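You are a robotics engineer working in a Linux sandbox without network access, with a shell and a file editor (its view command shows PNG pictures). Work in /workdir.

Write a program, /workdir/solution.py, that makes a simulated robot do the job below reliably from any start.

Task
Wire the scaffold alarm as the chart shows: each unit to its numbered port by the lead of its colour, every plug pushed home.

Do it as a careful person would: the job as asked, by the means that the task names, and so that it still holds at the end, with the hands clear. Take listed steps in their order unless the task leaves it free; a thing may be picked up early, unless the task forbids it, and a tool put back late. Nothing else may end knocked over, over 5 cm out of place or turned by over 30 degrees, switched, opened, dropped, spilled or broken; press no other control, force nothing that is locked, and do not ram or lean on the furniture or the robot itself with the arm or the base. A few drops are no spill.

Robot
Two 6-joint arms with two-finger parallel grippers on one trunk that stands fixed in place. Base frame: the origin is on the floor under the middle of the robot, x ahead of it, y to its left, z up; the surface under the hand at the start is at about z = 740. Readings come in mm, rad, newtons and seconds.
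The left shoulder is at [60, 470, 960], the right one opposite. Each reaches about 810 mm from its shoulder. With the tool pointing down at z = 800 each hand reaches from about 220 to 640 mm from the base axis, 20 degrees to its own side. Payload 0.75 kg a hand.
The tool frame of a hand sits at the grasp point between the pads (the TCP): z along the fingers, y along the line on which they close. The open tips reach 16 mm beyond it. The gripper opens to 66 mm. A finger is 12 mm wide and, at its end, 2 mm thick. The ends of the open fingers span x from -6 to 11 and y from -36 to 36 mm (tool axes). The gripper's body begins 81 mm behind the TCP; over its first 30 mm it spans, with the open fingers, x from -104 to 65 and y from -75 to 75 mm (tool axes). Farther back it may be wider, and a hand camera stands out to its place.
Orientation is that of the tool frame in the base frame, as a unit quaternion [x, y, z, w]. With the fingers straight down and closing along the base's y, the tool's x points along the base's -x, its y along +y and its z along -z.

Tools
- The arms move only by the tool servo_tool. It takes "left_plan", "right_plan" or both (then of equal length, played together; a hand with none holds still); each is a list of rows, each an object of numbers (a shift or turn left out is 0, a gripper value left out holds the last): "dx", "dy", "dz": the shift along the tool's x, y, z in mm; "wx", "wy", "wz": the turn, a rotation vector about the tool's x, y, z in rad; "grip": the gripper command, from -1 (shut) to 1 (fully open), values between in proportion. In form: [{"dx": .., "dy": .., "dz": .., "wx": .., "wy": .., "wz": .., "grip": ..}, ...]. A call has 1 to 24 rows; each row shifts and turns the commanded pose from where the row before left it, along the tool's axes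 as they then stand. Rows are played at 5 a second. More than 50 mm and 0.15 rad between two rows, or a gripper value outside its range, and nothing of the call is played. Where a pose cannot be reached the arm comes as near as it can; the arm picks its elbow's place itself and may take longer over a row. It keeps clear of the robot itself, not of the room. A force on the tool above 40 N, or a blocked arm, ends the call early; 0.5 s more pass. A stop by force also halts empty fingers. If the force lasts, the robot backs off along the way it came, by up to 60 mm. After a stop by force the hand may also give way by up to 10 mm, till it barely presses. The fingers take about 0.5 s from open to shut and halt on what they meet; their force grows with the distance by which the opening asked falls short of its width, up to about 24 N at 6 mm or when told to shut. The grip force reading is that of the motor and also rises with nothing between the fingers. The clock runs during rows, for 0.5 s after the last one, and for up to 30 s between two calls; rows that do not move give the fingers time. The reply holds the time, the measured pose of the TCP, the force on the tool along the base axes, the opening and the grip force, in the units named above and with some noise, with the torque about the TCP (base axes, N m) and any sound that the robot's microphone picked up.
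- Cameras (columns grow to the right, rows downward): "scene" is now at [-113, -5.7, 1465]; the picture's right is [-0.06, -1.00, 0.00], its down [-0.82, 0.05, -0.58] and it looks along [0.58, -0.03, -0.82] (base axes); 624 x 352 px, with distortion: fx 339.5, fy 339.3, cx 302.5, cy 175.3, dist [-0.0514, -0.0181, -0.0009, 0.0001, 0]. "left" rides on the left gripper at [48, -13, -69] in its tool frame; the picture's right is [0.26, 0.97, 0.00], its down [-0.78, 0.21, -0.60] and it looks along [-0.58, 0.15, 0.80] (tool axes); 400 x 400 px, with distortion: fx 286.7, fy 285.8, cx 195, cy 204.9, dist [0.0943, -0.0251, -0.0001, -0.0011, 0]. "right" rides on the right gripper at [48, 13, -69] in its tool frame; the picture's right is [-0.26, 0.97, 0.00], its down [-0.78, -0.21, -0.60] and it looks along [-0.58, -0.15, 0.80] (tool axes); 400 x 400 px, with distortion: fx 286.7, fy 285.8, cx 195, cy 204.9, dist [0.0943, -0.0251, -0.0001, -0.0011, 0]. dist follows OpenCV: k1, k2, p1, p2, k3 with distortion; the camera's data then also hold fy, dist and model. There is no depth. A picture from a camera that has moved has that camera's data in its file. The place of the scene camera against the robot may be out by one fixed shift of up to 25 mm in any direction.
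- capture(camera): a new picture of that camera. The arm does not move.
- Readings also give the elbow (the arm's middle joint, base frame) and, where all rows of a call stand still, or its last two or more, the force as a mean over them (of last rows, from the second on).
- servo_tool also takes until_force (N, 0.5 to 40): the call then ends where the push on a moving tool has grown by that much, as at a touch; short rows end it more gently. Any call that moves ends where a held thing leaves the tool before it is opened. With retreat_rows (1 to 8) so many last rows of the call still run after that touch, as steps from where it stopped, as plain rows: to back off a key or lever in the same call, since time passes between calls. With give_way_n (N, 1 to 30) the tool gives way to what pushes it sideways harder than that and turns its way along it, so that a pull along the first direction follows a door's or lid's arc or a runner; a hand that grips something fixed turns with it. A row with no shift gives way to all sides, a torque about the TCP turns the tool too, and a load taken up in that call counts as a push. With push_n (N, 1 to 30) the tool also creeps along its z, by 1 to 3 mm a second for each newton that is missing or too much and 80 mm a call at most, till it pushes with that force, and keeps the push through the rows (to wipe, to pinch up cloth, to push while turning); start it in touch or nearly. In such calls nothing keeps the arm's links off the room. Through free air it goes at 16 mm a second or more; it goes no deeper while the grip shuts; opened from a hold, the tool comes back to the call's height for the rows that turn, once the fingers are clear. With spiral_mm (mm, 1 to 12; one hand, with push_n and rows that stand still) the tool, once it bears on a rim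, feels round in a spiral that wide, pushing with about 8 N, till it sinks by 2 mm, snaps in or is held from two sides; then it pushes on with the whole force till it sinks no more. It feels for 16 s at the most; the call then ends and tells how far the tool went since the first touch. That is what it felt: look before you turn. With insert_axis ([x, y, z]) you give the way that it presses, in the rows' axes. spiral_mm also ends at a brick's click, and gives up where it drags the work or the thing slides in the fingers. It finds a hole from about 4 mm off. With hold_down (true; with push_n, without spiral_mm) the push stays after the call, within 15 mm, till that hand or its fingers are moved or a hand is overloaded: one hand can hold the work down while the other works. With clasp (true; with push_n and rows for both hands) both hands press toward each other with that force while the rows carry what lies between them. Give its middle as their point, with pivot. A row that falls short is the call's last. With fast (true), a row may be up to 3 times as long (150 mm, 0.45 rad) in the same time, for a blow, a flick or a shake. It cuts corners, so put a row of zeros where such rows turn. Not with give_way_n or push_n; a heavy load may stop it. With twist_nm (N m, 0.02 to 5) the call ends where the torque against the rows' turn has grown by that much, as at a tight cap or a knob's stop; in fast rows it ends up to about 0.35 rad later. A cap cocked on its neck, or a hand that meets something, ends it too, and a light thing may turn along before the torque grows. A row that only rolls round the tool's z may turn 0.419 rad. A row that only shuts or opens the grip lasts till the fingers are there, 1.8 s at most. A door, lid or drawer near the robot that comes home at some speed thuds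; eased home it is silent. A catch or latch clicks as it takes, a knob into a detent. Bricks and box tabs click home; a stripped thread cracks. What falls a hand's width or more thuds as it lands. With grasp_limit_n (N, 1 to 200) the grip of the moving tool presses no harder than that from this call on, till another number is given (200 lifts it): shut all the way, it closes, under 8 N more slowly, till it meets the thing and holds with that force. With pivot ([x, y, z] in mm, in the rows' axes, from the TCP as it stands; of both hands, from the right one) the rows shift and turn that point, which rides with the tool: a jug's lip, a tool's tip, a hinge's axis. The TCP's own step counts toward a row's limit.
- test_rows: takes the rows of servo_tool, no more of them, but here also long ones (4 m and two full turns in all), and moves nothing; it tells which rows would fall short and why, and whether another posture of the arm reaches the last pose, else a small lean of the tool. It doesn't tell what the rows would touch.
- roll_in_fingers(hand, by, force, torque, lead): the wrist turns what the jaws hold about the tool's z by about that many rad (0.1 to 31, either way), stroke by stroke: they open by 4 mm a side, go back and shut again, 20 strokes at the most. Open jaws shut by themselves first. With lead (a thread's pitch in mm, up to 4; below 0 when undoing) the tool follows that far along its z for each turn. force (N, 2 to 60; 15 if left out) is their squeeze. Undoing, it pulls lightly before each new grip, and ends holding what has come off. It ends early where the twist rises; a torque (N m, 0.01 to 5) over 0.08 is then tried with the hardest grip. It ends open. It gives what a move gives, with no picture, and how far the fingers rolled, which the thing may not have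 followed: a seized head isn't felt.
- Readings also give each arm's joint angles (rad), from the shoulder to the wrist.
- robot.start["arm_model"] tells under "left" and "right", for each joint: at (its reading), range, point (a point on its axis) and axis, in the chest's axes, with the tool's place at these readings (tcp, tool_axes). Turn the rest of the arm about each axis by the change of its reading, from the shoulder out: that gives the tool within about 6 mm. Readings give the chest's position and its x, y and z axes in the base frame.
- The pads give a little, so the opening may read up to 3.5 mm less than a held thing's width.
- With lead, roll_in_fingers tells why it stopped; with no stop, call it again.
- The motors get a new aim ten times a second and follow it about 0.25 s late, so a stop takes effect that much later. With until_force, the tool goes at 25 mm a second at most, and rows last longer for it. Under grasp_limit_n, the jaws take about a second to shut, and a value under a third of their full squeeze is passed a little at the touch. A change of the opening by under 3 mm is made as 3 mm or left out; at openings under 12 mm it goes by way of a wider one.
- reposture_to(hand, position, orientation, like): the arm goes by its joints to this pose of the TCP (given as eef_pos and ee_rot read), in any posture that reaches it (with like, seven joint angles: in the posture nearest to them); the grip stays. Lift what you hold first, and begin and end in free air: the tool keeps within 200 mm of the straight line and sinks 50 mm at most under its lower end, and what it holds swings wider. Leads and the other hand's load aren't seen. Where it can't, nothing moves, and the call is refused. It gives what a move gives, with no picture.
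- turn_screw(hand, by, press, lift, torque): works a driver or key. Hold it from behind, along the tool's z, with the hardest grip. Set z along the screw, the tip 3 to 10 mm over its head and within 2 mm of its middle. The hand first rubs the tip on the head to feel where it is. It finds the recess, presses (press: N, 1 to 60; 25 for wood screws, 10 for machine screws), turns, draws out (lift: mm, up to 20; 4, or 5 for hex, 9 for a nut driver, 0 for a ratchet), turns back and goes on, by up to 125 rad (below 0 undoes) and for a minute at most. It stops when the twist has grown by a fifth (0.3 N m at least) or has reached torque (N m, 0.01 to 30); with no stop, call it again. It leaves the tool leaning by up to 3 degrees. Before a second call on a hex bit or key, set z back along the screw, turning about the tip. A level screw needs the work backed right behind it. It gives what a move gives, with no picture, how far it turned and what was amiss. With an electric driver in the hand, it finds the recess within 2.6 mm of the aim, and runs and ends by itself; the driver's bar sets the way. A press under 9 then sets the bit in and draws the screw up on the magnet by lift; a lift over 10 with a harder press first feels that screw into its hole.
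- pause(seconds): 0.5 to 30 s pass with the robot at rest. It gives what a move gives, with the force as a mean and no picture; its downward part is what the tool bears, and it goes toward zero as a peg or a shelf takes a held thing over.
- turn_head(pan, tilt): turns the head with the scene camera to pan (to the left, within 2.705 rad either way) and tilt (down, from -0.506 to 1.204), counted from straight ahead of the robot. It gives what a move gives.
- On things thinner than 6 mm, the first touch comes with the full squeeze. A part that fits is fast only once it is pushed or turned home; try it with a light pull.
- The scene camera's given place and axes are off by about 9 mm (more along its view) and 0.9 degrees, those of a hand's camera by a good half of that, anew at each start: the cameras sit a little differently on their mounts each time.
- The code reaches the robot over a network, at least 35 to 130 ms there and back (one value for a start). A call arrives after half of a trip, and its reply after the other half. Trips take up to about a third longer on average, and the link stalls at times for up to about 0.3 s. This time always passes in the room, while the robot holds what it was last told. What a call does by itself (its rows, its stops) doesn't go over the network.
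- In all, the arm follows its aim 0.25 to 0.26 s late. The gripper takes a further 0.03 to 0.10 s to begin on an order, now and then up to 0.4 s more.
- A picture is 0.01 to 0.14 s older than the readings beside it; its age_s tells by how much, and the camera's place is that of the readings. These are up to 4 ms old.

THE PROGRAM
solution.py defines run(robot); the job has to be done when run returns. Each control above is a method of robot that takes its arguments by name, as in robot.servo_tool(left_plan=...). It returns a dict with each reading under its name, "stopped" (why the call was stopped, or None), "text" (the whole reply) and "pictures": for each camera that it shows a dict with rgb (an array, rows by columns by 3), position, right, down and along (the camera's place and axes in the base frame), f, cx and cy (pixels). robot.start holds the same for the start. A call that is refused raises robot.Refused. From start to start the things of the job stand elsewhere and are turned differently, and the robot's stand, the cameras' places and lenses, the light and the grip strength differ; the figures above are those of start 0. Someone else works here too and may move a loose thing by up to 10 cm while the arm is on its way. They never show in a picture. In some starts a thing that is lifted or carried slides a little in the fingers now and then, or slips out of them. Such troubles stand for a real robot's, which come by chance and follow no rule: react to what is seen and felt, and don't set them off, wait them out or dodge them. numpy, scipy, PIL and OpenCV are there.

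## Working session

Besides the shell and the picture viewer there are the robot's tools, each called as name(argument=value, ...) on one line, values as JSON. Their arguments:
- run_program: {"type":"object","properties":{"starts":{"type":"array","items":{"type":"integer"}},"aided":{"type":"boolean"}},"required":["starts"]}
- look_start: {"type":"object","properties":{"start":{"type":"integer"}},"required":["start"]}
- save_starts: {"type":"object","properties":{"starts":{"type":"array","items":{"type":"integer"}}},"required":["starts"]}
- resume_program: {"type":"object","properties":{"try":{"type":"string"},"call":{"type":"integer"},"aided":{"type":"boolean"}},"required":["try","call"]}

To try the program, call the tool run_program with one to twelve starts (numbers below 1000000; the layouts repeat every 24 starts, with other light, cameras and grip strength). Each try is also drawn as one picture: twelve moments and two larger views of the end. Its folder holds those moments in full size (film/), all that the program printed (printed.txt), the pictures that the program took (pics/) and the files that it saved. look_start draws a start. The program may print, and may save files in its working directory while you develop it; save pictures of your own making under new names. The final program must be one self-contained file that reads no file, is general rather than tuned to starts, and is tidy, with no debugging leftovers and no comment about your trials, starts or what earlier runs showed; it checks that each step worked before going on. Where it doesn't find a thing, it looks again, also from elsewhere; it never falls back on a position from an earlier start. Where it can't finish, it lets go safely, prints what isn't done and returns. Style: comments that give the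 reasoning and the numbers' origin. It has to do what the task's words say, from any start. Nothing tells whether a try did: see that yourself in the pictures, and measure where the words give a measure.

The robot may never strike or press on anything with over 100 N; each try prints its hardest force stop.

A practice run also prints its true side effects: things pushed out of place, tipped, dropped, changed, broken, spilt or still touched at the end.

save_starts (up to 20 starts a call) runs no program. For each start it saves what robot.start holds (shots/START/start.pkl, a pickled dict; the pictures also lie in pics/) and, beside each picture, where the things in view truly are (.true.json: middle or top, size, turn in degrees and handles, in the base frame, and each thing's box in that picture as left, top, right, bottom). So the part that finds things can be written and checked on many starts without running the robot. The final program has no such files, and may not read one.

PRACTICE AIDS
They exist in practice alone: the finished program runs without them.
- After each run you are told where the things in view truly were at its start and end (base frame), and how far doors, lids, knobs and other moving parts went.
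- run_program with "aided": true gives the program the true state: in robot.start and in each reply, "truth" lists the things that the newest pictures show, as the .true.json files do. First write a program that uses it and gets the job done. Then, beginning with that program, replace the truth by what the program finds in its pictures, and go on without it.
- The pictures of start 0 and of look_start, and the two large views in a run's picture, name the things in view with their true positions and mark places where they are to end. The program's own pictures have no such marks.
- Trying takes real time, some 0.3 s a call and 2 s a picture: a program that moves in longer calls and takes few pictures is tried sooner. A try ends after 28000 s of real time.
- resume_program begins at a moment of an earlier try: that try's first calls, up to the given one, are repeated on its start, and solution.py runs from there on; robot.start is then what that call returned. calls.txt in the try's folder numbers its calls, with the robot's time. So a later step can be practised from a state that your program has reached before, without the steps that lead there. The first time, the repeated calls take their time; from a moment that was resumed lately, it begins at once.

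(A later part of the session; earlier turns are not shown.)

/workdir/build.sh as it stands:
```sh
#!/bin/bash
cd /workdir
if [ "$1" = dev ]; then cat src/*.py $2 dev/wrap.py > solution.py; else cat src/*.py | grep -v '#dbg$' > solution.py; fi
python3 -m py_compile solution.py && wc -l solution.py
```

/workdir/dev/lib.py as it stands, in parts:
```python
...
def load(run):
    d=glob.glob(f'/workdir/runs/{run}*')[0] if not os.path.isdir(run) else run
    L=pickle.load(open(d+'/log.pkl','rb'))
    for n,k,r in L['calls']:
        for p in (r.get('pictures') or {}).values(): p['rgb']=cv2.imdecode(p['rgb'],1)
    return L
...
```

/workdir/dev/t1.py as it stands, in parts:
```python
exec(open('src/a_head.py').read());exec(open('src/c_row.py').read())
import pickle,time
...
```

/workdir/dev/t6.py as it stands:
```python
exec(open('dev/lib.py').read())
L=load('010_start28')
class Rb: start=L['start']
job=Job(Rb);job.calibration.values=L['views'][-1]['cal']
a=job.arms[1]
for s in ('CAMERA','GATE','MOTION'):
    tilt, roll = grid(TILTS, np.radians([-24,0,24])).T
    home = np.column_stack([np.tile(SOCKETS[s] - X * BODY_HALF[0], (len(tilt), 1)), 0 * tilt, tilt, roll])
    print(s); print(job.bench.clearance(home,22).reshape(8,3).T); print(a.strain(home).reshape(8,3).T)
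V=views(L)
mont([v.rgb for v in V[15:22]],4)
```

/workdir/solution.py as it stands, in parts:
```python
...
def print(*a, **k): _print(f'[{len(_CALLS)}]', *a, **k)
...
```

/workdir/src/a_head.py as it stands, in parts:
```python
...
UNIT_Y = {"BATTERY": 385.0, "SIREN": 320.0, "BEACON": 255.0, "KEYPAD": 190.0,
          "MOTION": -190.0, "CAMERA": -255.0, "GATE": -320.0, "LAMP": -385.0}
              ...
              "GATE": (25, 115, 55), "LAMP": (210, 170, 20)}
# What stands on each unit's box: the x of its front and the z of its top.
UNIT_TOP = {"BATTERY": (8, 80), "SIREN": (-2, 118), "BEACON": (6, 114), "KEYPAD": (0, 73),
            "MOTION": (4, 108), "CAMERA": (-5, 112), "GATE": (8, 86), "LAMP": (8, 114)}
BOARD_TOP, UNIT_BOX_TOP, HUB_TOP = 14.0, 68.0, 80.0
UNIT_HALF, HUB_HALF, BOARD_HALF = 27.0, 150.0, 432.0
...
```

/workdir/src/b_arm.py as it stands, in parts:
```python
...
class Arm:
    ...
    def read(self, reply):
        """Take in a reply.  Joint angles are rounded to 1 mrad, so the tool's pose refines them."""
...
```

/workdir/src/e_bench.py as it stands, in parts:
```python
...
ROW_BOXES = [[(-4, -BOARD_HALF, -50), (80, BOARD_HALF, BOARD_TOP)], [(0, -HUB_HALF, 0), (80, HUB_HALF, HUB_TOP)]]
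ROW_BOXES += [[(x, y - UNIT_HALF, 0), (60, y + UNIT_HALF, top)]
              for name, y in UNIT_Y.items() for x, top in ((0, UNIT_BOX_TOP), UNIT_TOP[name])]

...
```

View /workdir/m1.png

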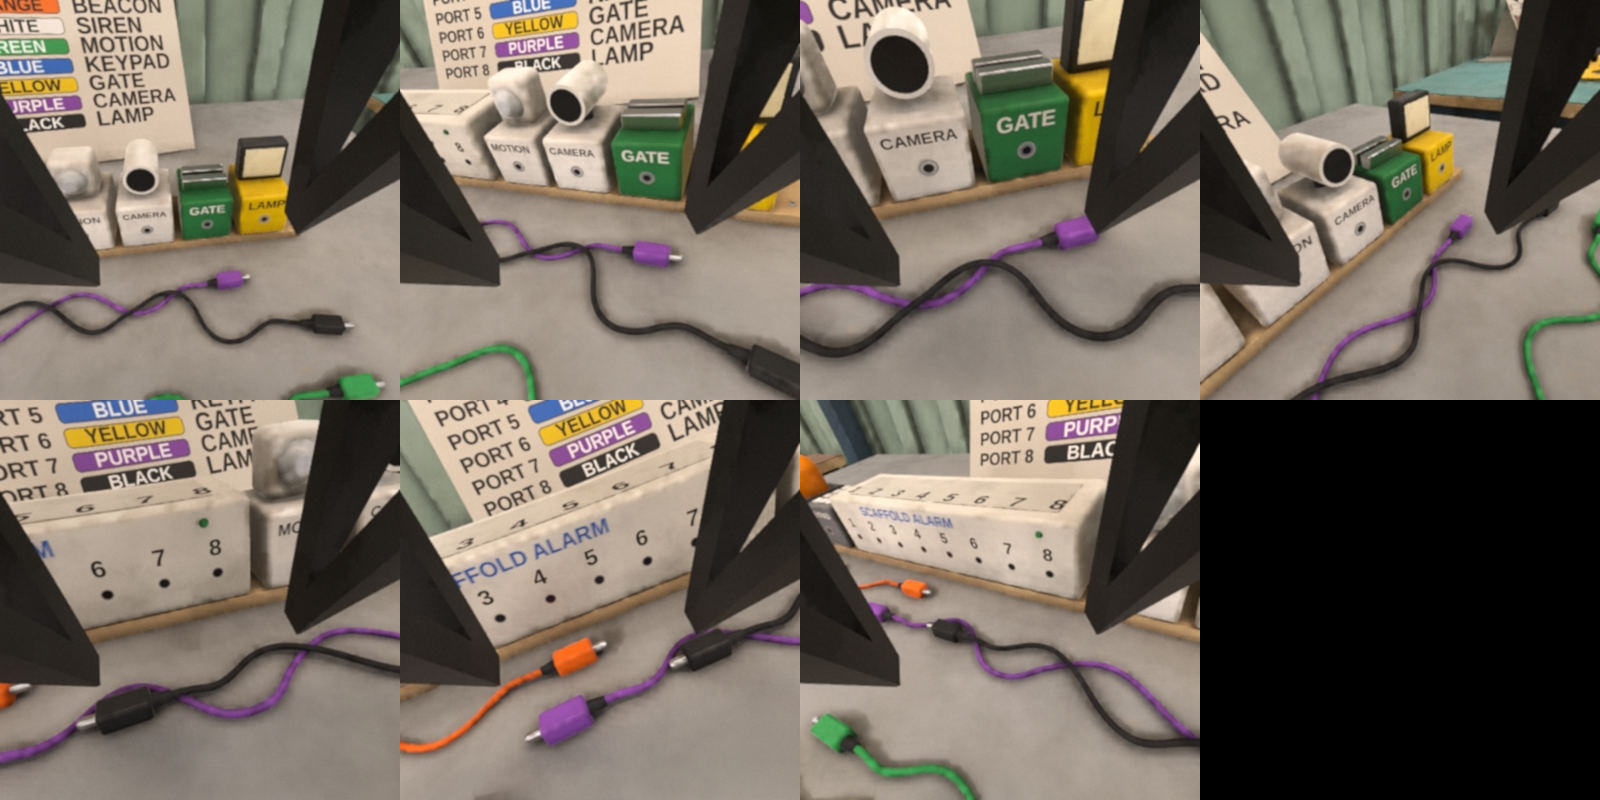

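```bash
cd /workdir && python3 - <<'E'
s=open('src/e_bench.py').read()
s=s.replace("""ROW_BOXES += [[(x, y - UNIT_HALF, 0), (60, y + UNIT_HALF, top)]
              for name, y in UNIT_Y.items() for x, top in ((0, UNIT_BOX_TOP), UNIT_TOP[name])]""",
"""ROW_BOXES += [[(0, y - UNIT_HALF, 0), (60, y + UNIT_HALF, UNIT_BOX_TOP)] for y in UNIT_Y.values()]
ROW_BOXES += [[(x, UNIT_Y[name] - half, UNIT_BOX_TOP), (60, UNIT_Y[name] + half, top)] for name, (x, half, top) in UNIT_TOP.items()]""")
open('src/e_bench.py','w').write(s)
s=open('src/a_head.py').read()
s=s.replace("""# What stands on each unit's box: the x of its front and the z of its top.
UNIT_TOP = {"BATTERY": (8, 80), "SIREN": (-2, 118), "BEACON": (6, 114), "KEYPAD": (0, 73),
            "MOTION": (4, 108), "CAMERA": (-5, 112), "GATE": (8, 86), "LAMP": (8, 114)}""",
"""# What stands on each unit's box: the x of its front, its half width and the z of its top.
UNIT_TOP = {"BATTERY": (8, 27, 80), "SIREN": (-2, 25, 118), "BEACON": (6, 22, 114), "KEYPAD": (0, 27, 73),
            "MOTION": (4, 22, 108), "CAMERA": (-5, 16, 112), "GATE": (8, 27, 86), "LAMP": (8, 27, 114)}""")
open('src/a_head.py','w').write(s)
E
python3 dev/t6.py; ./build.sh dev
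```

```text
CAMERA
[[-6.16 -3.36 -0.02  2.37  3.93  5.21  4.95  4.73]
 [ 1.    3.33  5.55  5.84  5.51  5.21  4.95  4.73]
 [-6.16 -3.36 -0.02  2.37  3.93  5.21  4.95  4.73]]
[[0.   0.   0.   0.   0.   0.   0.   0.  ]
 [0.23 0.45 0.66 0.85 1.   1.06 1.01 0.87]
 [0.45 0.67 0.88 1.04 1.13 1.09 0.95 1.21]]
GATE
[[-11.84  -7.64  -1.41   3.42   5.51   5.21   4.95   4.73]
 [  1.     3.33   5.55   5.84   5.51   5.21   4.95   4.73]
 [ -1.64   1.64   4.98   5.84   5.51   5.21   4.95   4.73]]
[[0.   0.   0.   0.07 0.16 0.21 0.22 0.18]
 [0.37 0.61 0.85 1.07 1.25 1.3  1.18 0.96]
 [0.3  0.5  0.68 0.82 0.89 0.88 0.77 0.59]]
MOTION
[[ -1.64   1.48   4.98   5.84   5.51   5.21   4.95   4.73]
 [  1.     3.33   5.55   5.84   5.51   5.21   4.95   4.73]
 [-11.84  -7.64  -1.41   3.42   5.51   5.21   4.95   4.73]]
[[0.   0.   0.   0.   0.   0.   0.   0.  ]
 [0.03 0.24 0.43 0.59 0.72 0.79 0.79 0.71]
 [0.54 0.78 1.02 1.23 1.37 1.32 1.84 0.89]]
1234 solution.py
```

run_program(starts=[39])

```text
start 39: the program ran to its end; ended at 1059 s after 755 calls; force stops 3, the hardest at 40 N; side effects: none; picture: runs/011_start39/film.png
truly, at the start (base frame, mm): red lead middle [384.0, 318.0, 743.0]; red plug middle [385.0, 499.0, 746.0], turned -45.0 degrees; red plug middle [383.0, 136.0, 746.0], turned -42.0 degrees; white lead middle [264.0, 160.0, 743.0]; white plug middle [263.0, 341.0, 746.0], turned -40.0 degrees; white plug middle [268.0, -21.0, 746.0], turned -50.0 degrees; orange lead middle [425.0, 270.0, 743.0]; orange plug middle [430.0, 452.0, 746.0], turned -46.0 degrees; orange plug middle [421.0, 88.0, 746.0], turned -47.0 degrees; blue lead middle [307.0, 242.0, 744.0]; blue plug middle [342.0, 420.0, 746.0], turned -74.0 degrees; blue plug middle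 [279.0, 65.0, 747.0], turned -94.0 degrees; green lead middle [330.0, -119.0, 743.0]; green plug middle [333.0, 60.0, 746.0], turned -60.0 degrees; green plug middle [334.0, -298.0, 746.0], turned -52.0 degrees; purple lead middle [451.0, -196.0, 743.0]
truly, at the end (base frame, mm): red lead middle [416.0, 302.0, 761.0]; red plug middle [486.0, 435.0, 776.0], turned 88.0 degrees; red plug middle [487.0, 176.0, 776.0], turned -95.0 degrees; white lead middle [419.0, 233.0, 758.0]; white plug middle [486.0, 370.0, 776.0], turned 88.0 degrees; white plug middle [486.0, 105.0, 775.0], turned 159.0 degrees; orange lead middle [456.0, 213.0, 746.0]; orange plug middle [492.0, 380.0, 746.0], turned -100.0 degrees; orange plug middle [426.0, 42.0, 746.0], turned -14.0 degrees; blue lead middle [408.0, 146.0, 765.0]; blue plug middle [486.0, 240.0, 776.0], turned 85.0 degrees; blue plug middle [486.0, 33.0, 776.0], turned 99.0 degrees; green lead middle [400.0, -41.0, 760.0]; green plug middle [487.0, 68.0, 776.0], turned -12.0 degrees; green plug middle [487.0, -140.0, 776.0], turned 130.0 degrees; purple lead middle [407.0, -140.0, 760.0]
 [-13.  -1.  -2.] SNAP
[630]    push 8 19 [6.8 0.3 0.3] [-21.   0.  -2.] 
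[644] swept {'red': [([-117.0, 449.0], 91, 0.94), ([-123.0, 75.0], -96, 0.89)], 'orange': [([-81.0, 376.0], 60, 0.87), ([-74.0, -5.0], -90, 0.79)]}
[644] PLUG red port 1 [-123.   75.    7.] -96 0.89 left cost 0.27 tilt, roll [24.  0.] 6
[648]    seen [-123.    74.9    8. ] -95 0.63 [-0.06  0.1   0.99]
[651]    down 8 [1.6 1.8 9.2] 0
[652]    down 3.5 [ 0.4 -0.2  3.5] -1
[653]    down 0.5 [-0.3 -2.2 -0.5] 2
[654]    down -1.5 [ 1.1 -0.9 -0.4] 2
[655]    width 12.0 held [ 4.26 -0.    8.83] [-0.91  0.    0.41] F [-4.  4.  5.]
[658]    carried 12.0 [-26.2  -1.3  -0.5]
[660]    near -12 [-15.   -0.1  -3.7]
[661]    near -6 [-7.   0.1 -1.5]
[662]    near -2 [-2.4 -0.2  0.4]
[663]    push 2 0 [-1.7 -0.3  0. ] [-8.  2.  5.] 
[664]    push 4 3 [-1.7 -0.3  0.2] [-13.   3.   6.] 
[665]    push 5 7 [-1.4 -0.4 -0. ] [-20.   6.   7.] 
[669]    near -12 [-11.   -0.1   5.1]
[670]    near -6 [-6.  -0.6  1.8]
[671]    near -2 [-2.8 -0.4  1. ]
[672]    push 2 0 [0.2 0.2 1.6] [-5.  3.  3.] 
[673]    push 4 3 [2.3 0.4 1.9] [-9.  3.  4.] 
[674]    push 5 7 [3.  0.3 1.7] [-5. -4.  2.] 
[675]    push 6 11 [5.5 0.6 1.8] [-11.  -1.  -0.] 
[676]    push 7 15 [7.2 0.5 1.9] [-16.   0.  -1.] SNAP
[677]    push 8 19 [7.3 0.6 2. ] [-18.  -1.  -3.] 
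[682] PLUG red BATTERY [-117.  449.    7.] 91 0.94 left cost 0.5 tilt, roll [24.  0.] 24
[684] PLUG red BATTERY [-120.  412.    7.] 78 0.74 left cost 0.52 tilt, roll [24.  0.] 24
[686]    seen [-119.6  411.8    7.4] 78 0.87 [-0.04  0.08  1.  ]
[689]    down 8 [-0.2  2.   6.8] 1
[690]    down 3.5 [-0.   1.   3.7] 1
[691]    down 0.5 [-0.2 -1.1  1.7] 0
[692]    down -1.5 [-0.3 -0.5  0.1] 4
[693]    width 12.0 held [ 3.05  0.   10.85] [-0.91  0.    0.41] F [-3.  1.  9.]
[696]    carried 12.0 [-22.5  -0.5   1.3]
[698]    near -12 [-12.6  -0.6  -0.8]
[699]    near -6 [-6.7 -0.9 -0.9]
[700]    near -2 [-1.2  0.   0.2]
[701]    push 2 0 [0.7 0.  0.2] [-4.  2.  2.] 
[702]    push 4 3 [2.5 0.  0.4] [-7.  1.  2.] 
[703]    push 5 7 [3.3 0.3 0.3] [-9. -0.  1.] 
[704]    push 6 11 [6.4 0.1 0.5] [-7. -0. -4.] SNAP
[705]    push 7 15 [ 7.5 -0.   0.5] [-17.   2.  -4.] 
[718] swept {'orange': [([-75.0, -3.0], -90, 0.73)]}
[727] swept {'orange': [([-73.0, -6.0], -94, 0.71)]}
[736] swept {'orange': [([-74.0, -6.0], -89, 0.68)]}
[745] swept {'orange': [([-73.0, -5.0], -94, 0.71)]}
[754] swept {'orange': [([-74.0, -4.0], -88, 0.68)]}
[755] missing {'BEACON', 'port 2'}
[755] cpu 62 pics 175
```

View /workdir/runs/011_start39/film.png

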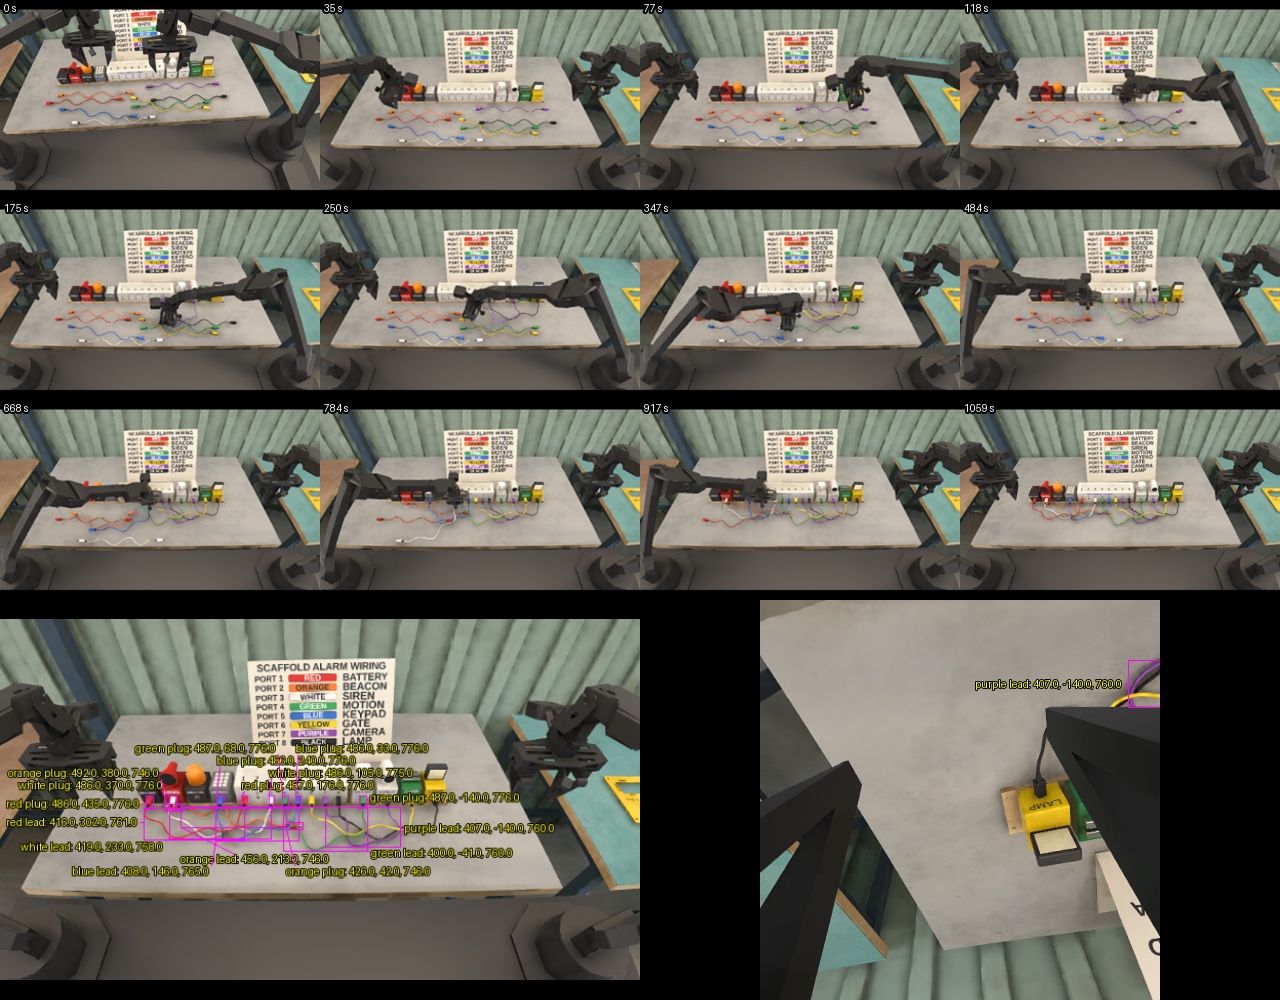

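```bash
cd /workdir && grep -vE "near -(12|6) |down (8|3.5|0.5) " runs/011_start39/printed.txt | cut -c1-250 | head -230
```

```text
[4] row [519.55  47.2    0.01] 0.8579786
[18] calibrated left 20 0.29 [502.98  53.66 742.79   0.  ] [ -1.57  -1.1   -4.41 -22.69   9.09  25.3   -0.85   1.18  -0.5   -3.88   6.26  -0.43]
[26] swept {'red': [([-117.0, 450.0], 91, 0.93), ([-117.0, 88.0], -88, 0.85)], 'orange': [([-79.0, 38.0], -90, 0.85), ([-71.0, 402.0], 91, 0.75)], 'white': [([-240.0, 290.0], 100, 0.65)], 'green': [([-166.0, 10.0], 91, 0.96)], 'blue': [([-158.0, 370.
[41] calibrated right 19 0.26 [503.52  54.46 739.74   0.01] [ 12.13  -1.91   4.44  -7.12 -49.   -11.94  -3.41   2.33  -0.73  -2.1   -2.71  -0.39]
[49] swept {'red': [([-117.0, 450.0], 91, 0.93), ([-117.0, 88.0], -91, 0.83)], 'orange': [([-80.0, 40.0], -92, 0.83), ([-71.0, 402.0], 91, 0.75)], 'white': [([-240.0, 290.0], 100, 0.65)], 'green': [([-165.0, -348.0], -84, 1.05), ([-168.0, 11.0], 91, 
[49] PLUG purple port 7 [-47. -64.   7.] 89 1.01 right cost 0.7 tilt, roll [20. -8.] 12
[51]    seen [-47.  -64.8   6.7] 89 0.86 [ 0.   -0.02  1.  ]
[57]    down -1.5 [ 1.4 -1.1  1.5] 2
[58]    width 12.0 held [ 5.27  0.   13.03] [-0.94  0.    0.35] F [4. 5. 6.]
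[61]    carried 12.0 [-23.7   1.2   3.3]
[65]    near -2 [-1.6  0.2 -0.5]
[66]    push 2 0 [ 0.5 -0.1 -0.8] [-3. -1.  1.] 
[67]    push 4 3 [ 2.3 -0.  -1. ] [-7.  1.  2.] 
[68]    push 5 7 [ 3.9  0.2 -1.1] [-11.  -1.   3.] 
[69]    push 6 11 [ 4.4  0.5 -1.1] [-13.   5.   1.] 
[70]    push 7 15 [ 5.3  0.5 -1.3] [-17.   3.   1.] 
[71]    push 8 19 [ 8.9  0.3 -1.2] [-15.   7.  -2.] SNAP
[72]    push 9 23 [ 9.9  0.6 -1.3] [-20.   7.  -3.] 
[77] PLUG purple CAMERA [ -51. -426.    7.] -90 0.96 right cost 1.12 tilt, roll [20. 16.] -6
[79] PLUG purple CAMERA [ -62. -391.    9.] -72 0.87 right cost 0.39 tilt, roll [24.  8.] -6
[81]    seen [ -62.9 -389.9    7.2] -71 0.82 [-0.04 -0.05  1.  ]
[87]    down -1.5 [ 0.2 -0.7  0.2] 3
[88]    width 12.0 held [ 3.68 -0.   11.95] [-0.91  0.    0.41] F [-4. -3.  6.]
[90]    carried 12.0 [-24.9  -2.4   0.2]
[94]    near -2 [-2.4 -1.  -0.9]
[95]    push 2 0 [ 1.1 -0.6  0.2] [-5. -2.  1.] 
[96]    push 4 3 [ 3.1 -0.2  0.1] [-9. -3.  2.] 
[97]    push 5 7 [ 4.  -0.3 -0. ] [-11.   1.   2.] 
[98]    push 6 11 [ 4.5 -0.  -0. ] [-17.  -0.   2.] 
[99]    push 7 15 [ 5.8 -0.2 -0. ] [-19.   0.  -0.] 
[100]    push 8 19 [ 8.9 -0.1 -0.2] [-17.   1.  -2.] SNAP
[101]    push 9 23 [ 9.5 -0.  -0.5] [-30.  -2.  -1.] 
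[106] PLUG black port 8 [-135.  -84.    7.] 92 0.91 right cost 0.18 tilt, roll [24.  0.] 0
[109]    seen [-135.3  -82.7    7.1] 93 0.62 [-0.   -0.08  1.  ]
[115]    down -1.5 [ 0.7 -1.1  1.6] 5
[116]    width 12.0 held [ 5.46  0.   11.76] [-0.91  0.    0.41] F [-4. -4.  8.]
[119]    carried 12.0 [-24.   -0.   -0.4]
[123]    near -2 [-2.5 -0.1 -0.8]
[124]    push 2 0 [ 1.1  0.2 -0. ] [-2. -1.  1.] 
[125]    push 4 3 [ 2.8  0.1 -0.3] [-2.  2.  0.] 
[126]    push 5 7 [ 3.7  0.1 -0.3] [-3.  6. -1.] 
[127]    push 6 11 [ 6.8  0.2 -0.5] [-5.  6. -3.] 
[128]    push 7 15 [ 8.9  0.5 -0.4] [-12.   3.  -3.] SNAP
[129]    push 8 19 [ 8.9  0.6 -0.5] [-17.   1.  -4.] 
[134] PLUG black LAMP [-138. -445.    8.] -94 0.99 right cost 0.29 tilt, roll [24.  0.] -18
[137] PLUG black LAMP [-134. -419.    8.] -91 0.67 right cost 0.29 tilt, roll [24.  0.] -18
[139]    seen [-133.7 -415.     8.7] -91 0.73 [0.15 0.08 0.99]
[145]    down -1.5 [-0.7  1.5  0.4] 4
[146]    width 12.0 held [ 2.   -0.    9.76] [-0.92  0.    0.4 ] F [-7. -4. 11.]
[149]    carried 12.0 [-22.7   0.2  -0.7]
[153]    near -2 [-1.9 -0.  -0.4]
[154]    push 2 0 [-1.   0.3 -0.5] [-9. -1.  3.] 
[155]    push 4 3 [-1.   0.5 -0.6] [-15.   0.   8.] 
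[156]    push 5 7 [-0.7  0.6 -1.5] [-22.  -2.   6.] 
[162]    near -2 [-2.3 -0.9  2.6]
[163]    push 2 0 [ 0.2 -0.1  1.9] [-3.  0. -0.] 
[164]    push 4 3 [ 1.5 -0.1  1.7] [-6.  1.  0.] 
[165]    push 5 7 [2.6 0.1 1.7] [-6.  3. -1.] 
[166]    push 6 11 [4.2 0.1 1.5] [-12.   0.  -1.] 
[167]    push 7 15 [7.  0.1 1.7] [-11.   2.  -4.] SNAP
[168]    push 8 19 [8.6 0.3 1.6] [-18.   3.  -3.] 
[173] PLUG yellow port 6 [-116.   19.    8.] 77 0.83 right cost 0.71 tilt, roll [32.  0.] 12
[175]    seen [-116.3   19.6    6.8] 77 0.82 [-0.01  0.    1.  ]
[181]    down -1.5 [ 1.3 -1.   2.2] 4
[182]    width 12.0 held [ 6.73  0.   11.78] [-0.84  0.    0.54] F [-7. -9.  5.]
[185]    carried 12.0 [-23.3   1.2   0.5]
[189]    near -2 [-3.6  0.2 -0. ]
[190]    push 2 0 [ 0.9  0.1 -0.5] [-2. -0. -1.] 
[191]    push 4 3 [ 2.8  0.4 -0.4] [-4.  0.  1.] 
[192]    push 5 7 [ 3.9  0.3 -0.4] [-9.  1. -1.] 
[193]    push 6 11 [ 4.8  0.6 -0.4] [-10.   3.  -2.] 
[194]    push 7 15 [ 6.9  0.5 -0.5] [-11.   8.  -3.] 
[195]    push 8 19 [ 9.7  0.6 -0.3] [-16.   6.  -4.] SNAP
[196]    push 9 23 [ 9.7  0.5 -0.5] [-12.  18.  -4.] 
[201] PLUG yellow GATE [-198. -335.    8.] -102 0.68 right cost 0.37 tilt, roll [24.  0.] -6
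[204]    seen [-196.9 -332.3    7.6] -105 0.83 [-0.07 -0.05  1.  ]
[210]    down -1.5 [-2.9  2.2  0.6] 8
[212]    width 12.0 held [ 0.53 -0.   12.68] [-0.92  0.    0.4 ] F [-5. -3.  0.]
[215]    carried 12.0 [-24.3  -0.9  -1.3]
[219]    near -2 [-2.8 -0.2 -0.4]
[220]    push 2 0 [ 0.9 -0.7 -0.2] [-1. -1.  1.] 
[221]    push 4 3 [ 3.3 -0.8 -0.3] [-4. -1.  1.] 
[222]    push 5 7 [ 4.3 -0.6 -0.2] [-7.  1. -1.] 
[223]    push 6 11 [ 5.4 -0.7 -0.4] [-10.   2.  -3.] 
[224]    push 7 15 [ 8.5 -0.5 -0.6] [-12.   0.  -2.] 
[225]    push 8 19 [ 9.8 -0.2 -0.3] [-13.   1.  -6.] SNAP
[226]    push 9 23 [10.  -0.2 -0.5] [-17.   2.  -4.] 
[231] PLUG green port 4 [-168.   11.    7.] 91 0.94 left cost 0.44 tilt, roll [20.  0.] 0
[235]    seen [-165.1   10.     7.1] 91 0.85 [-0.04  0.03  1.  ]
[239] the fingers didn't get down beside the green plug
[241] PLUG green port 4 [-165.   10.    7.] 91 0.85 left cost 0.46 tilt, roll [20.  0.] 0
[243]    seen [-164.9    9.9    7.6] 92 0.85 [-0.06  0.03  1.  ]
[249]    down -1.5 [ 0.2 -0.9 -1.4] -2
[250]    width 12.0 held [2.53 0.   8.76] [-0.94  0.    0.34] F [ 1. -1.  5.]
[253]    carried 12.0 [-24.8   0.8   2.8]
[257]    near -2 [-2.3 -2.4 -1.1]
[258]    push 2 0 [-2.1 -4.9 -2.7] [-3.  1.  2.] 
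[259]    push 4 3 [-2.3 -5.6 -3.2] [-11.   4.   3.] 
[260]    push 5 7 [-2.2 -5.8 -3.2] [-11.  -0.   2.] 
[266]    near -2 [-2.3  0.8  2.1]
[267]    push 2 0 [-0.5  0.8  2.4] [-3.  4. -0.] 
[268]    push 4 3 [1.3 0.7 2.4] [-8.  5.  1.] 
[269]    push 5 7 [1.7 0.9 2.4] [-7. -3.  1.] 
[270]    push 6 11 [2.7 0.7 2.2] [-16.   4.  -0.] 
[271]    push 7 15 [6.  1.1 2.4] [-12.  -3.  -4.] SNAP
[272]    push 8 19 [7.3 1.  2.3] [-22.   3.  -2.] 
[277] PLUG green MOTION [-165. -348.    7.] -84 1.05 right cost 0.16 tilt, roll [24.  0.] 0
[280] the green plug is no longer where it was
[291] swept {'red': [([-117.0, 450.0], 91, 0.93), ([-117.0, 89.0], -92, 0.8)], 'orange': [([-80.0, 40.0], -92, 0.87), ([-71.0, 402.0], 91, 0.75)], 'white': [([-240.0, 290.0], 100, 0.65)], 'green': [([-166.0, -270.0], -94, 0.98)], 'blue': [([-158.0, 3
[291] PLUG green MOTION [-166. -270.    7.] -94 0.98 right cost 0.16 tilt, roll [24.  0.] 0
[294]    seen [-163.9 -271.7    7.2] -94 0.81 [-0.02 -0.08  1.  ]
[300]    down -1.5 [2.2 0.7 0.9] 6
[301]    width 12.0 held [ 4.81 -0.   11.1 ] [-0.91  0.    0.41] F [-7. -8.  9.]
[304]    carried 12.0 [-25.   -3.    0.2]
[308]    near -2 [-2.3  0.4 -0.1]
[309]    push 2 0 [ 1.3  1.7 -0.3] [-2. -1.  2.] 
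[310]    push 4 3 [ 1.3  2.  -0.5] [-11.  -4.   5.] 
[311]    push 5 7 [ 1.4  2.  -0.6] [-8.  2.  4.] 
[317]    near -2 [-1.6  0.8  2.6]
[318]    push 2 0 [1.8 0.9 1.4] [-2.  0.  0.] 
[319]    push 4 3 [ 4.  -0.3  0.5] [-6. -1.  2.] 
[320]    push 5 7 [ 4.5 -0.4  0.5] [-2.  7. -2.] 
[321]    push 6 11 [ 5.9 -0.2  0.4] [-12.   2.  -3.] 
[322]    push 7 15 [ 7.9 -0.1  0.3] [-11.   5.  -4.] 
[323]    push 8 19 [10.1 -0.   0.5] [-15.   5.  -8.] SNAP
[324]    push 9 23 [10.2  0.2  0.4] [-17.   9.  -5.] 
[329] PLUG orange port 2 [-80.  40.   7.] -92 0.87 left cost 0.68 tilt, roll [20.  8.] 0
[332]    seen [-80.1  39.3   7.7] -90 0.8 [-0.09  0.02  1.  ]
[338]    down -1.5 [-0.3 -0.1 -0.5] 4
[339]    width 12.0 held [ 2.5   0.   10.54] [-0.94  0.    0.34] F [-4.  4.  7.]
[342]    carried 12.0 [-25.   -1.1   1.3]
[346]    near -2 [-2.2  0.8 -1.3]
[347]    push 2 0 [0.8 0.6 0.5] [-4.  3.  1.] 
[348]    push 4 3 [1.9 0.7 0.5] [-7.  2.  2.] 
[349]    push 5 7 [3.2 0.9 0.5] [-14.   4.   3.] 
[350]    push 6 11 [3.7 0.8 0.6] [-15.   2.   1.] 
[351]    push 7 15 [4.6 0.9 0.6] [-21.   3.  -1.] 
[352]    push 8 19 [6.1 0.8 0.7] [-16.  -3.  -3.] 
[353]    push 9 23 [9.  1.1 0.6] [-26.   1.  -2.] SNAP
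[354] stopped in row 1 (left hand): the force on the tool passed its limit at 40 N (the readings are from after the stop); the commanded pose is now the measured one
[366] swept {'red': [([-118.0, 450.0], 91, 0.93)], 'orange': [([-77.0, 383.0], 72, 0.98), ([-69.0, 73.0], -38, 0.75)], 'white': [([-240.0, 290.0], 102, 0.72), ([-230.0, -67.0], -96, 0.7)], 'blue': [([-159.0, 369.0], 81, 1.02), ([-220.0, 17.0], -97, 0
[366] PLUG orange port 2 [-69.  73.   8.] -38 0.75 left cost 0.73 tilt, roll [20.  0.] 0
[368]    seen [-68.1  71.5   7.1] -33 0.78 [-0.05 -0.    1.  ]
[374]    down -1.5 [ 0.2 -0.3  0.1] 1
[375]    width 12.0 held [ 3.66  0.   10.62] [-0.94  0.    0.34] F [-3.  1.  4.]
[377]    carried 12.0 [-24.7   0.4   0.6]
[381]    near -2 [-1.8  0.2 -0.1]
[382]    push 2 0 [2.2 0.6 0.7] [-2.  2.  6.] 
[383]    push 4 3 [3.7 0.8 1.1] [-5.  2.  0.] 
[384]    push 5 7 [4.9 1.  1.3] [-5. -3.  0.] 
[385]    push 6 11 [5.8 0.9 1.2] [-15.   2.   0.] 
[386]    push 7 15 [6.3 0.9 1.2] [-14.  -2.   2.] 
[387]    push 8 19 [6.8 0.9 1. ] [-25.   2.   1.] 
[388] stopped in row 1 (left hand): the force on the tool passed its limit at 40 N (the readings are from after the stop); the commanded pose is now the measured one
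[400] swept {'red': [([-117.0, 449.0], 90, 0.92)], 'orange': [([-78.0, 379.0], 67, 0.96), ([-72.0, 75.0], -36, 0.8)], 'white': [([-240.0, 290.0], 102, 0.72), ([-230.0, -67.0], -96, 0.7)], 'blue': [([-159.0, 369.0], 81, 1.01), ([-220.0, 16.0], -97, 0.
[400] PLUG orange port 2 [-72.  75.   8.] -36 0.8 left cost 0.72 tilt, roll [20.  8.] 0
[402]    seen [-72.7  72.9   8.8] -31 0.82 [-0.13  0.07  0.99]
[408]    down -1.5 [-0.6 -0.1 -0.4] 3
[409]    width 12.0 held [ 2.22  0.   10.13] [-0.94  0.    0.34] F [ 1. -2.  7.]
[411]    carried 12.0 [-25.1   0.4  -2.6]
[415]    near -2 [-2.3 -0.8 -0.5]
[416]    push 2 0 [ 0.7 -0.9 -1.1] [-2.  0.  3.] 
[417]    push 4 3 [ 0.7 -1.7 -1.8] [-7. -0.  2.] 
[418]    push 5 7 [ 0.8 -1.8 -1.8] [-14.   3.   3.] 
[424]    near -2 [-1.2 -0.3  2.1]
[425]    push 2 0 [1.7 0.6 2.6] [-1.  1.  2.] 
[426]    push 4 3 [3.4 0.7 2.7] [-3. -1.  3.] 
[427]    push 5 7 [3.7 0.9 2.7] [-11.   1.   0.] 
[428]    push 6 11 [4.3 0.7 2.5] [-17.   4.   2.] 
[429]    push 7 15 [4.6 0.9 2.7] [-20.   4.   2.] 
[430]    push 8 19 [5.2 0.9 2.5] [-21.   1.   1.] 
[431] stopped in row 1 (left hand): the force on the tool passed its limit at 40 N (the readings are from after the stop); the commanded pose is now the measured one
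[443] swept {'red': [([-117.0, 450.0], 91, 0.95)], 'orange': [([-81.0, 375.0], 65, 0.97), ([-75.0, 74.0], -41, 0.77)], 'white': [([-230.0, -67.0], -96, 0.7), ([-239.0, 290.0], 98, 0.69)], 'blue': [([-159.0, 369.0], 81, 1.02), ([-220.0, 16.0], -97, 0.
[443] PLUG blue port 5 [-220.   16.    8.] -97 0.82 left cost 0.57 tilt, roll [24. -8.] -6
[445]    seen [-221.    15.7    7.9] -95 0.83 [-0.1   0.01  0.99]
[451]    down -1.5 [-0.2 -0.2 -1.4] 0
[452]    width 12.0 held [ 2.92 -0.   10.48] [-0.91  0.    0.41] F [-3.  3.  6.]
[455]    carried 12.0 [-25.4   2.9  -2.5]
[459]    near -2 [-2.3  0.2  0.1]
[460]    push 2 0 [-0.7 -0.4 -0.3] [-3.  1.  2.] 
[461]    push 4 3 [-0.6 -0.4 -0.3] [-13.   7.   5.] 
[462]    push 5 7 [-0.6 -0.6 -0.3] [-15.   5.   5.] 
[468]    near -2 [-2.1 -0.2  1.3]
[469]    push 2 0 [-0.5 -0.8  0.6] [-4.  3.  4.] 
[470]    push 4 3 [-0.4 -0.8  0.5] [-5.  1.  4.] 
[471]    push 5 7 [ 0.2 -0.4  1. ] [-14.   4.   9.] 
[477]    near -2 [-2.3  0.6 -3.4]
[478]    push 2 0 [-0.9 -1.2 -4.6] [-4.  2. -1.] 
[479]    push 4 3 [-0.9 -1.9 -5.5] [-11.   4.   0.] 
[480]    push 5 7 [-0.9 -2.4 -5.9] [-14.   3.   2.] 
[486]    near -2 [-2.   2.8 -0.5]
[487]    push 2 0 [-0.   0.8  0.5] [-3.  2.  2.] 
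[488]    push 4 3 [1.7 0.9 0.4] [-9.  5.  3.] 
[489]    push 5 7 [2.9 1.  0.4] [-13.   3.   3.] 
[490]    push 6 11 [3.7 0.9 0.6] [-17.   4.   1.] 
[491]    push 7 15 [4.3 1.1 0.5] [-21.   2.   0.] 
[492]    push 8 19 [7.9 1.3 1. ] [-14.  -8.  -2.] SNAP
[493]    push 9 23 [8.5 1.2 0.9] [-27.   1.  -0.] 
[498] PLUG blue KEYPAD [-159.  369.    7.] 81 1.02 left cost 0.22 tilt, roll [24.  0.] 12
[500] the blue plug is no longer where it was
[511] swept {'red': [([-117.0, 449.0], 91, 0.94)], 'orange': [([-81.0, 376.0], 60, 0.87), ([-74.0, 71.0], -37, 0.75)], 'white': [([-240.0, 290.0], 100, 0.71), ([-232.0, -70.0], -92, 0.62)], 'blue': [([-178.0, 256.0], 93, 0.88)]}
[511] PLUG blue KEYPAD [-178.  256.    7.] 93 0.88 left cost 0.22 tilt, roll [24.  0.] 12
[514]    seen [-177.1  257.     7.1] 92 0.87 [-0.03  0.06  1.  ]
[520]    down -1.5 [-0.7 -2.4  0.3] 5
[521]    width 12.5 held [ 3.29  0.   11.18] [-0.91  0.    0.41] F [ 5. -5. 12.]
[524]    carried 12.5 [-23.3   0.8  -0.6]
[528]    near -2 [-1.5 -0.9 -0.6]
[529]    push 2 0 [ 0.5 -0.8 -0.6] [-2. -0.  0.] 
[530]    push 4 3 [ 0.9 -0.4 -0.8] [-8. -0.  2.] 
[531]    push 5 7 [ 3.7  0.5 -0.7] [-8. -2.  1.] 
[532]    push 6 11 [ 4.9  0.2 -0.5] [-17.   2.   1.] 
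[533]    push 7 15 [ 5.4  0.4 -0.4] [-15.  -2.   3.] 
[534]    push 8 19 [9.1 0.8 0.1] [-14.  -2.  -4.] SNAP
[535]    push 9 23 [ 9.5  0.8 -0. ] [-26.   1.  -1.] 
[540] PLUG white port 3 [-232.  -70.    8.] -92 0.62 left cost 0.33 tilt, roll [20.  0.] 0
[543]    seen [-231.8  -69.8    7.9] -88 0.71 [-0.09 -0.02  1.  ]
[549]    down -1.5 [ 0.1  1.2 -1.7] 1
[550]    width 12.0 held [ 2.22 -0.    8.29] [-0.94  0.    0.34] F [ 3. -4.  3.]
[553]    carried 12.0 [-25.4  -1.5  -0.5]
[557]    near -2 [-1.2  1.2  0.3]
[558]    push 2 0 [-1.1  0.1  0.8] [-7.  5.  4.] 
[559]    push 4 3 [-1.1 -0.1  0.6] [-14.   6.   4.] 
[560]    push 5 7 [-0.7 -0.2  0.6] [-9. -3.  7.] 
[566]    near -2 [-1.6 -1.1  2.2]
[567]    push 2 0 [-0.3 -0.7  2.1] [-6.  3.  2.] 
[568]    push 4 3 [-0.1 -0.9  2. ] [-12.   4.   3.] 
[569]    push 5 7 [ 0.1 -0.7  2.1] [-14.   4.   5.] 
[575]    near -2 [-1.7 -0.5 -2. ]
[576]    push 2 0 [-1.4 -1.2 -3.8] [-1.  1.  2.] 
[577]    push 4 3 [-1.1 -2.  -4.6] [-7.  3.  2.] 
```

```bash
cd /workdir && ls -la --time-style=full-iso runs/011_start39 solution.py | head -20; cat > dev/t7.py <<'E'
exec(open('dev/lib.py').read())
L=load(sys.argv[1]);arm=sys.argv[2]
for i in eval(sys.argv[3]):
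    n,k,r=L['calls'][i-1]
    if n in('capture','test_rows'): print(i,n);continue
    print(i,n,round(r['t'],1),np.array(r[arm+'_eef_pos']),'F',np.array(r[arm+'_contact_force']),round(np.linalg.norm(r[arm+'_contact_force'])),'T',np.array(r[arm+'_ft_torque']),r[arm+'_gripper_width'],r[arm+'_finger_force'],np.array(r[arm+'_joint angles']),(r['stopped'] or '')[:30],'snap'*('snap' in r['text']))
E
python3 dev/t7.py 011 left "list(range(344,358))+list(range(380,392))+list(range(423,434))+list(range(235,241))"; sed -n '/^\[235\]/,/^\[239\]/p' runs/011_start39/printed.txt
```

```text
-rw-r--r-- 1 agent agent 62753 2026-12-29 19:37:19.386764560 +0000 solution.py

runs/011_start39:
total 41760
drwxr-xr-x  4 agent agent     4096 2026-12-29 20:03:15.554821437 +0000 .
drwxr-xr-x 19 agent agent     4096 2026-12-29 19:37:43.646765447 +0000 ..
-rw-r--r--  1 agent agent    16695 1970-01-01 00:00:00.000000000 +0000 calls.txt
drwxr-xr-x  2 agent agent     4096 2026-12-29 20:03:14.290821391 +0000 film
-rw-r--r--  1 agent agent  1468065 1970-01-01 00:00:00.000000000 +0000 film.png
-rw-r--r--  1 agent agent 41144962 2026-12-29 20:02:52.738820603 +0000 log.pkl
drwxr-xr-x  2 agent agent    16384 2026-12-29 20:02:47.156167203 +0000 pics
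-rw-r--r--  1 agent agent    22126 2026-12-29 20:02:51.194820547 +0000 printed.txt
-rw-r--r--  1 agent agent    62753 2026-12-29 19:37:43.659825089 +0000 solution.py
344 servo_tool 485.6 [463.9 140.8 783.4] F [-8.9  8.2  2.2] 12 T [-0.12 -0.09 -0.09] 12.0 28.4 [ 0.77  0.68  0.    1.55 -0.35  0.7   1.01]  
345 servo_tool 486.8 [471.9 140.3 783.9] F [-9.3  9.   1.6] 13 T [-0.16 -0.13 -0.07] 12.0 27.6 [ 0.76  0.69  0.    1.52 -0.35  0.71  0.99]  
346 servo_tool 487.8 [474.7 141.5 784.7] F [-9.3  8.   2.5] 13 T [0.11 0.08 0.01] 12.0 27.9 [ 0.75  0.69  0.    1.52 -0.34  0.7   0.98]  
347 servo_tool 488.6 [477.7 141.2 786.4] F [-13.5  10.5   3.8] 18 T [-0.11 -0.24 -0.03] 12.0 28.4 [ 0.75  0.69  0.    1.51 -0.34  0.71  0.97]  
348 servo_tool 489.4 [478.9 141.2 786.3] F [-16.7  10.4   4.1] 20 T [-0.01  0.    0.03] 12.0 27.9 [ 0.74  0.7   0.    1.5  -0.33  0.71  0.96]  
349 servo_tool 490.2 [480.2 141.3 786.6] F [-23.4  11.7   5.1] 27 T [-0.11 -0.07 -0.08] 12.0 28.3 [ 0.74  0.7   0.    1.5  -0.33  0.72  0.96]  
350 servo_tool 491.1 [480.7 141.4 786.7] F [-24.2   9.5   3.2] 26 T [0.2  0.18 0.04] 12.0 28.1 [ 0.74  0.7   0.    1.49 -0.33  0.72  0.95]  
351 servo_tool 491.9 [481.8 141.4 786.7] F [-30.2  10.8   1.9] 32 T [-0.14  0.   -0.09] 12.0 28.2 [ 0.74  0.7   0.    1.49 -0.32  0.72  0.94]  
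352 servo_tool 492.7 [483.1 141.5 786.9] F [-25.3   5.4  -0.4] 26 T [0.07 0.55 0.1 ] 12.0 28.1 [ 0.74  0.7   0.    1.49 -0.31  0.72  0.95]  
353 servo_tool 493.6 [485.9 141.6 786.8] F [-35.6   9.3   0.3] 37 T [-0.16  0.14 -0.19] 12.0 27.9 [ 0.73  0.71  0.    1.48 -0.31  0.72  0.94]  snap
354 servo_tool 494.8 [486.  141.3 787. ] F [-0.2  0.8  2.4] 3 T [-0.12 -0.2  -0.03] 12.0 28.3 [ 0.73  0.71  0.    1.47 -0.31  0.73  0.94] stopped in row 1 (left hand):  
355 servo_tool 497.6 [432.3 140.4 764.5] F [-3.4  4.4  4.2] 7 T [0.21 0.14 0.1 ] 12.0 28.5 [ 0.82  0.66  0.    1.68 -0.43  0.59  1.16]  
356 servo_tool 499.4 [432.3 140.3 764.5] F [ 0.8 -0.7  0.6] 1 T [0.02 0.01 0.04] 22.0 0.1 [ 0.82  0.66  0.    1.68 -0.43  0.59  1.16]  
357 servo_tool 501.0 [433.  139.4 804.9] F [ 6.3 -6.4 -6.4] 11 T [-0.14 -0.13 -0.05] 22.0 0.1 [ 0.82  0.57  0.    1.68 -0.39  0.67  1.09]  
380 servo_tool 539.7 [470.5 139.9 785.2] F [-9.7  8.6  1.8] 13 T [-0.19 -0.07 -0.01] 12.0 28.3 [ 0.76  0.69  0.    1.53 -0.35  0.7   0.99]  
381 servo_tool 540.9 [476.  140.8 786.2] F [-9.3  8.7  3. ] 13 T [-0.21 -0.1  -0.01] 12.0 27.7 [ 0.75  0.69  0.    1.51 -0.35  0.71  0.98]  
382 servo_tool 541.7 [480.1 141.1 787.1] F [-11.4  10.2   8.7] 18 T [-0.22 -0.27 -0.04] 12.0 28.2 [ 0.75  0.7   0.    1.5  -0.35  0.72  0.97]  
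383 servo_tool 542.5 [481.7 141.5 787.6] F [-14.5  10.5   3.2] 18 T [-0.1  -0.13 -0.04] 12.0 28.2 [ 0.74  0.7   0.    1.49 -0.34  0.72  0.96]  
384 servo_tool 543.3 [483.  141.6 787.7] F [-14.1   5.6   3.5] 16 T [0.07 0.27 0.03] 12.0 27.8 [ 0.74  0.7   0.    1.49 -0.34  0.72  0.96]  
385 servo_tool 544.2 [483.7 141.4 787.7] F [-24.8  11.    3.3] 27 T [-0.1  -0.05 -0.08] 12.0 27.9 [ 0.74  0.71  0.    1.48 -0.33  0.73  0.96]  
386 servo_tool 545.0 [484.2 141.4 787.7] F [-23.7   6.2   4.8] 25 T [ 0.21  0.24 -0.01] 12.0 27.8 [ 0.74  0.71  0.    1.48 -0.33  0.73  0.95]  
387 servo_tool 545.8 [484.9 141.4 787.6] F [-34.7  10.9   3.9] 37 T [-0.17 -0.04 -0.11] 12.0 27.8 [ 0.74  0.71  0.    1.48 -0.33  0.73  0.95]  
388 servo_tool 547.0 [485.  141.1 787.6] F [-2.5  1.6  1.7] 3 T [-0.12 -0.23 -0.07] 12.0 28.0 [ 0.74  0.71  0.    1.47 -0.32  0.73  0.95] stopped in row 1 (left hand):  
389 servo_tool 549.8 [433.2 139.7 764.3] F [0.4 0.6 2.7] 3 T [0.18 0.13 0.09] 12.0 28.0 [ 0.82  0.67  0.    1.67 -0.43  0.61  1.15]  
390 servo_tool 551.0 [432.9 139.3 763.9] F [ 0.8 -0.6  3.1] 3 T [0.15 0.12 0.05] 22.0 0.0 [ 0.82  0.67  0.    1.67 -0.43  0.61  1.15]  
391 servo_tool 552.6 [430.9 140.8 802.8] F [ 0.   1.3 -5.9] 6 T [-0.16 -0.16 -0.08] 22.0 0.1 [ 0.82  0.58  0.    1.67 -0.38  0.69  1.09]  
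423 servo_tool 598.1 [469.5 140.5 787.8] F [-8.5  8.4  2.8] 12 T [-0.08 -0.14 -0.08] 12.0 28.0 [ 0.76  0.68  0.    1.54 -0.35  0.7   0.99]  
424 servo_tool 599.3 [475.6 140.4 787.5] F [-10.7   8.5   2.7] 14 T [-0.15 -0.15 -0.04] 12.0 27.7 [ 0.75  0.69  0.    1.51 -0.34  0.71  0.98]  
425 servo_tool 600.1 [478.4 141.2 788.1] F [-11.7   9.6   4.2] 16 T [-0.02 -0.11  0.03] 12.0 27.9 [ 0.75  0.7   0.    1.5  -0.34  0.72  0.97]  
426 servo_tool 601.0 [480.1 141.3 788.2] F [-13.4   7.2   6.1] 16 T [0.05 0.15 0.13] 12.0 28.3 [ 0.74  0.7   0.    1.49 -0.33  0.72  0.96]  
427 servo_tool 601.8 [480.6 141.3 788.2] F [-22.    9.7   2.8] 24 T [-0.13 -0.05 -0.12] 12.0 27.5 [ 0.74  0.7   0.    1.49 -0.33  0.73  0.96]  
428 servo_tool 602.6 [481.2 141.2 788.3] F [-27.5  12.8   4.9] 31 T [-0.06 -0.06 -0.11] 12.0 28.2 [ 0.74  0.7   0.    1.49 -0.32  0.73  0.95]  
429 servo_tool 603.4 [481.6 141.2 788.4] F [-30.6  12.4   4.9] 33 T [-0.01  0.03 -0.01] 12.0 28.1 [ 0.74  0.7   0.    1.48 -0.32  0.73  0.95]  
430 servo_tool 604.3 [482.2 141.2 788.2] F [-31.9   8.9   3.9] 33 T [0.   0.34 0.05] 12.0 27.8 [ 0.74  0.7   0.    1.48 -0.31  0.73  0.95]  
431 servo_tool 605.3 [482.4 140.8 788.1] F [-3.   1.9  3.8] 5 T [-0.14 -0.29 -0.06] 12.0 27.9 [ 0.74  0.71  0.    1.48 -0.31  0.74  0.95] stopped in row 1 (left hand):  
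432 servo_tool 608.1 [430.9 141.9 761.7] F [-3.2  4.5  4.6] 7 T [0.16 0.15 0.09] 12.0 28.2 [ 0.82  0.67  0.    1.68 -0.42  0.61  1.15]  
433 servo_tool 610.2 [430.9 141.8 761.7] F [ 0.3 -0.5  0.9] 1 T [0.06 0.   0.02] 22.0 0.1 [ 0.82  0.67  0.    1.68 -0.42  0.61  1.15]  
235 capture
236 servo_tool 331.8 [333.   59.8 775.1] F [  9.4 -15.6  -4. ] 19 T [0.22 0.03 0.03] 21.0 0.1 [ 1.04  0.96  0.    1.03 -0.15  1.48  2.66]  
237 servo_tool 332.8 [332.7  60.9 767.9] F [  9.3 -16.9  -5.3] 20 T [0.22 0.07 0.02] 21.0 0.0 [ 1.04  0.96  0.    1.05 -0.15  1.44  2.65]  
238 servo_tool 333.8 [337.2  53.7 768.2] F [-6.8 11.5  3.1] 14 T [0.07 0.12 0.01] 21.0 0.2 [ 1.04  0.97  0.    1.02 -0.14  1.44  2.65]  
239 servo_tool 334.8 [337.5  53.4 768. ] F [  7.1 -12.    0.3] 14 T [0.16 0.12 0.05] 21.0 0.3 [ 1.04  0.97  0.    1.02 -0.15  1.44  2.65]  
240 servo_tool 336.0 [337.5  53.4 768. ] F [  5.5 -11.    0.9] 12 T [0.19 0.14 0.09] 21.0 0.1 [ 1.04  0.97  0.    1.02 -0.15  1.44  2.65]  
[235]    seen [-165.1   10.     7.1] 91 0.85 [-0.04  0.03  1.  ]
[238]    down 8 [-5.8 -3.6 11.1] 8
[239] the fingers didn't get down beside the green plug
```

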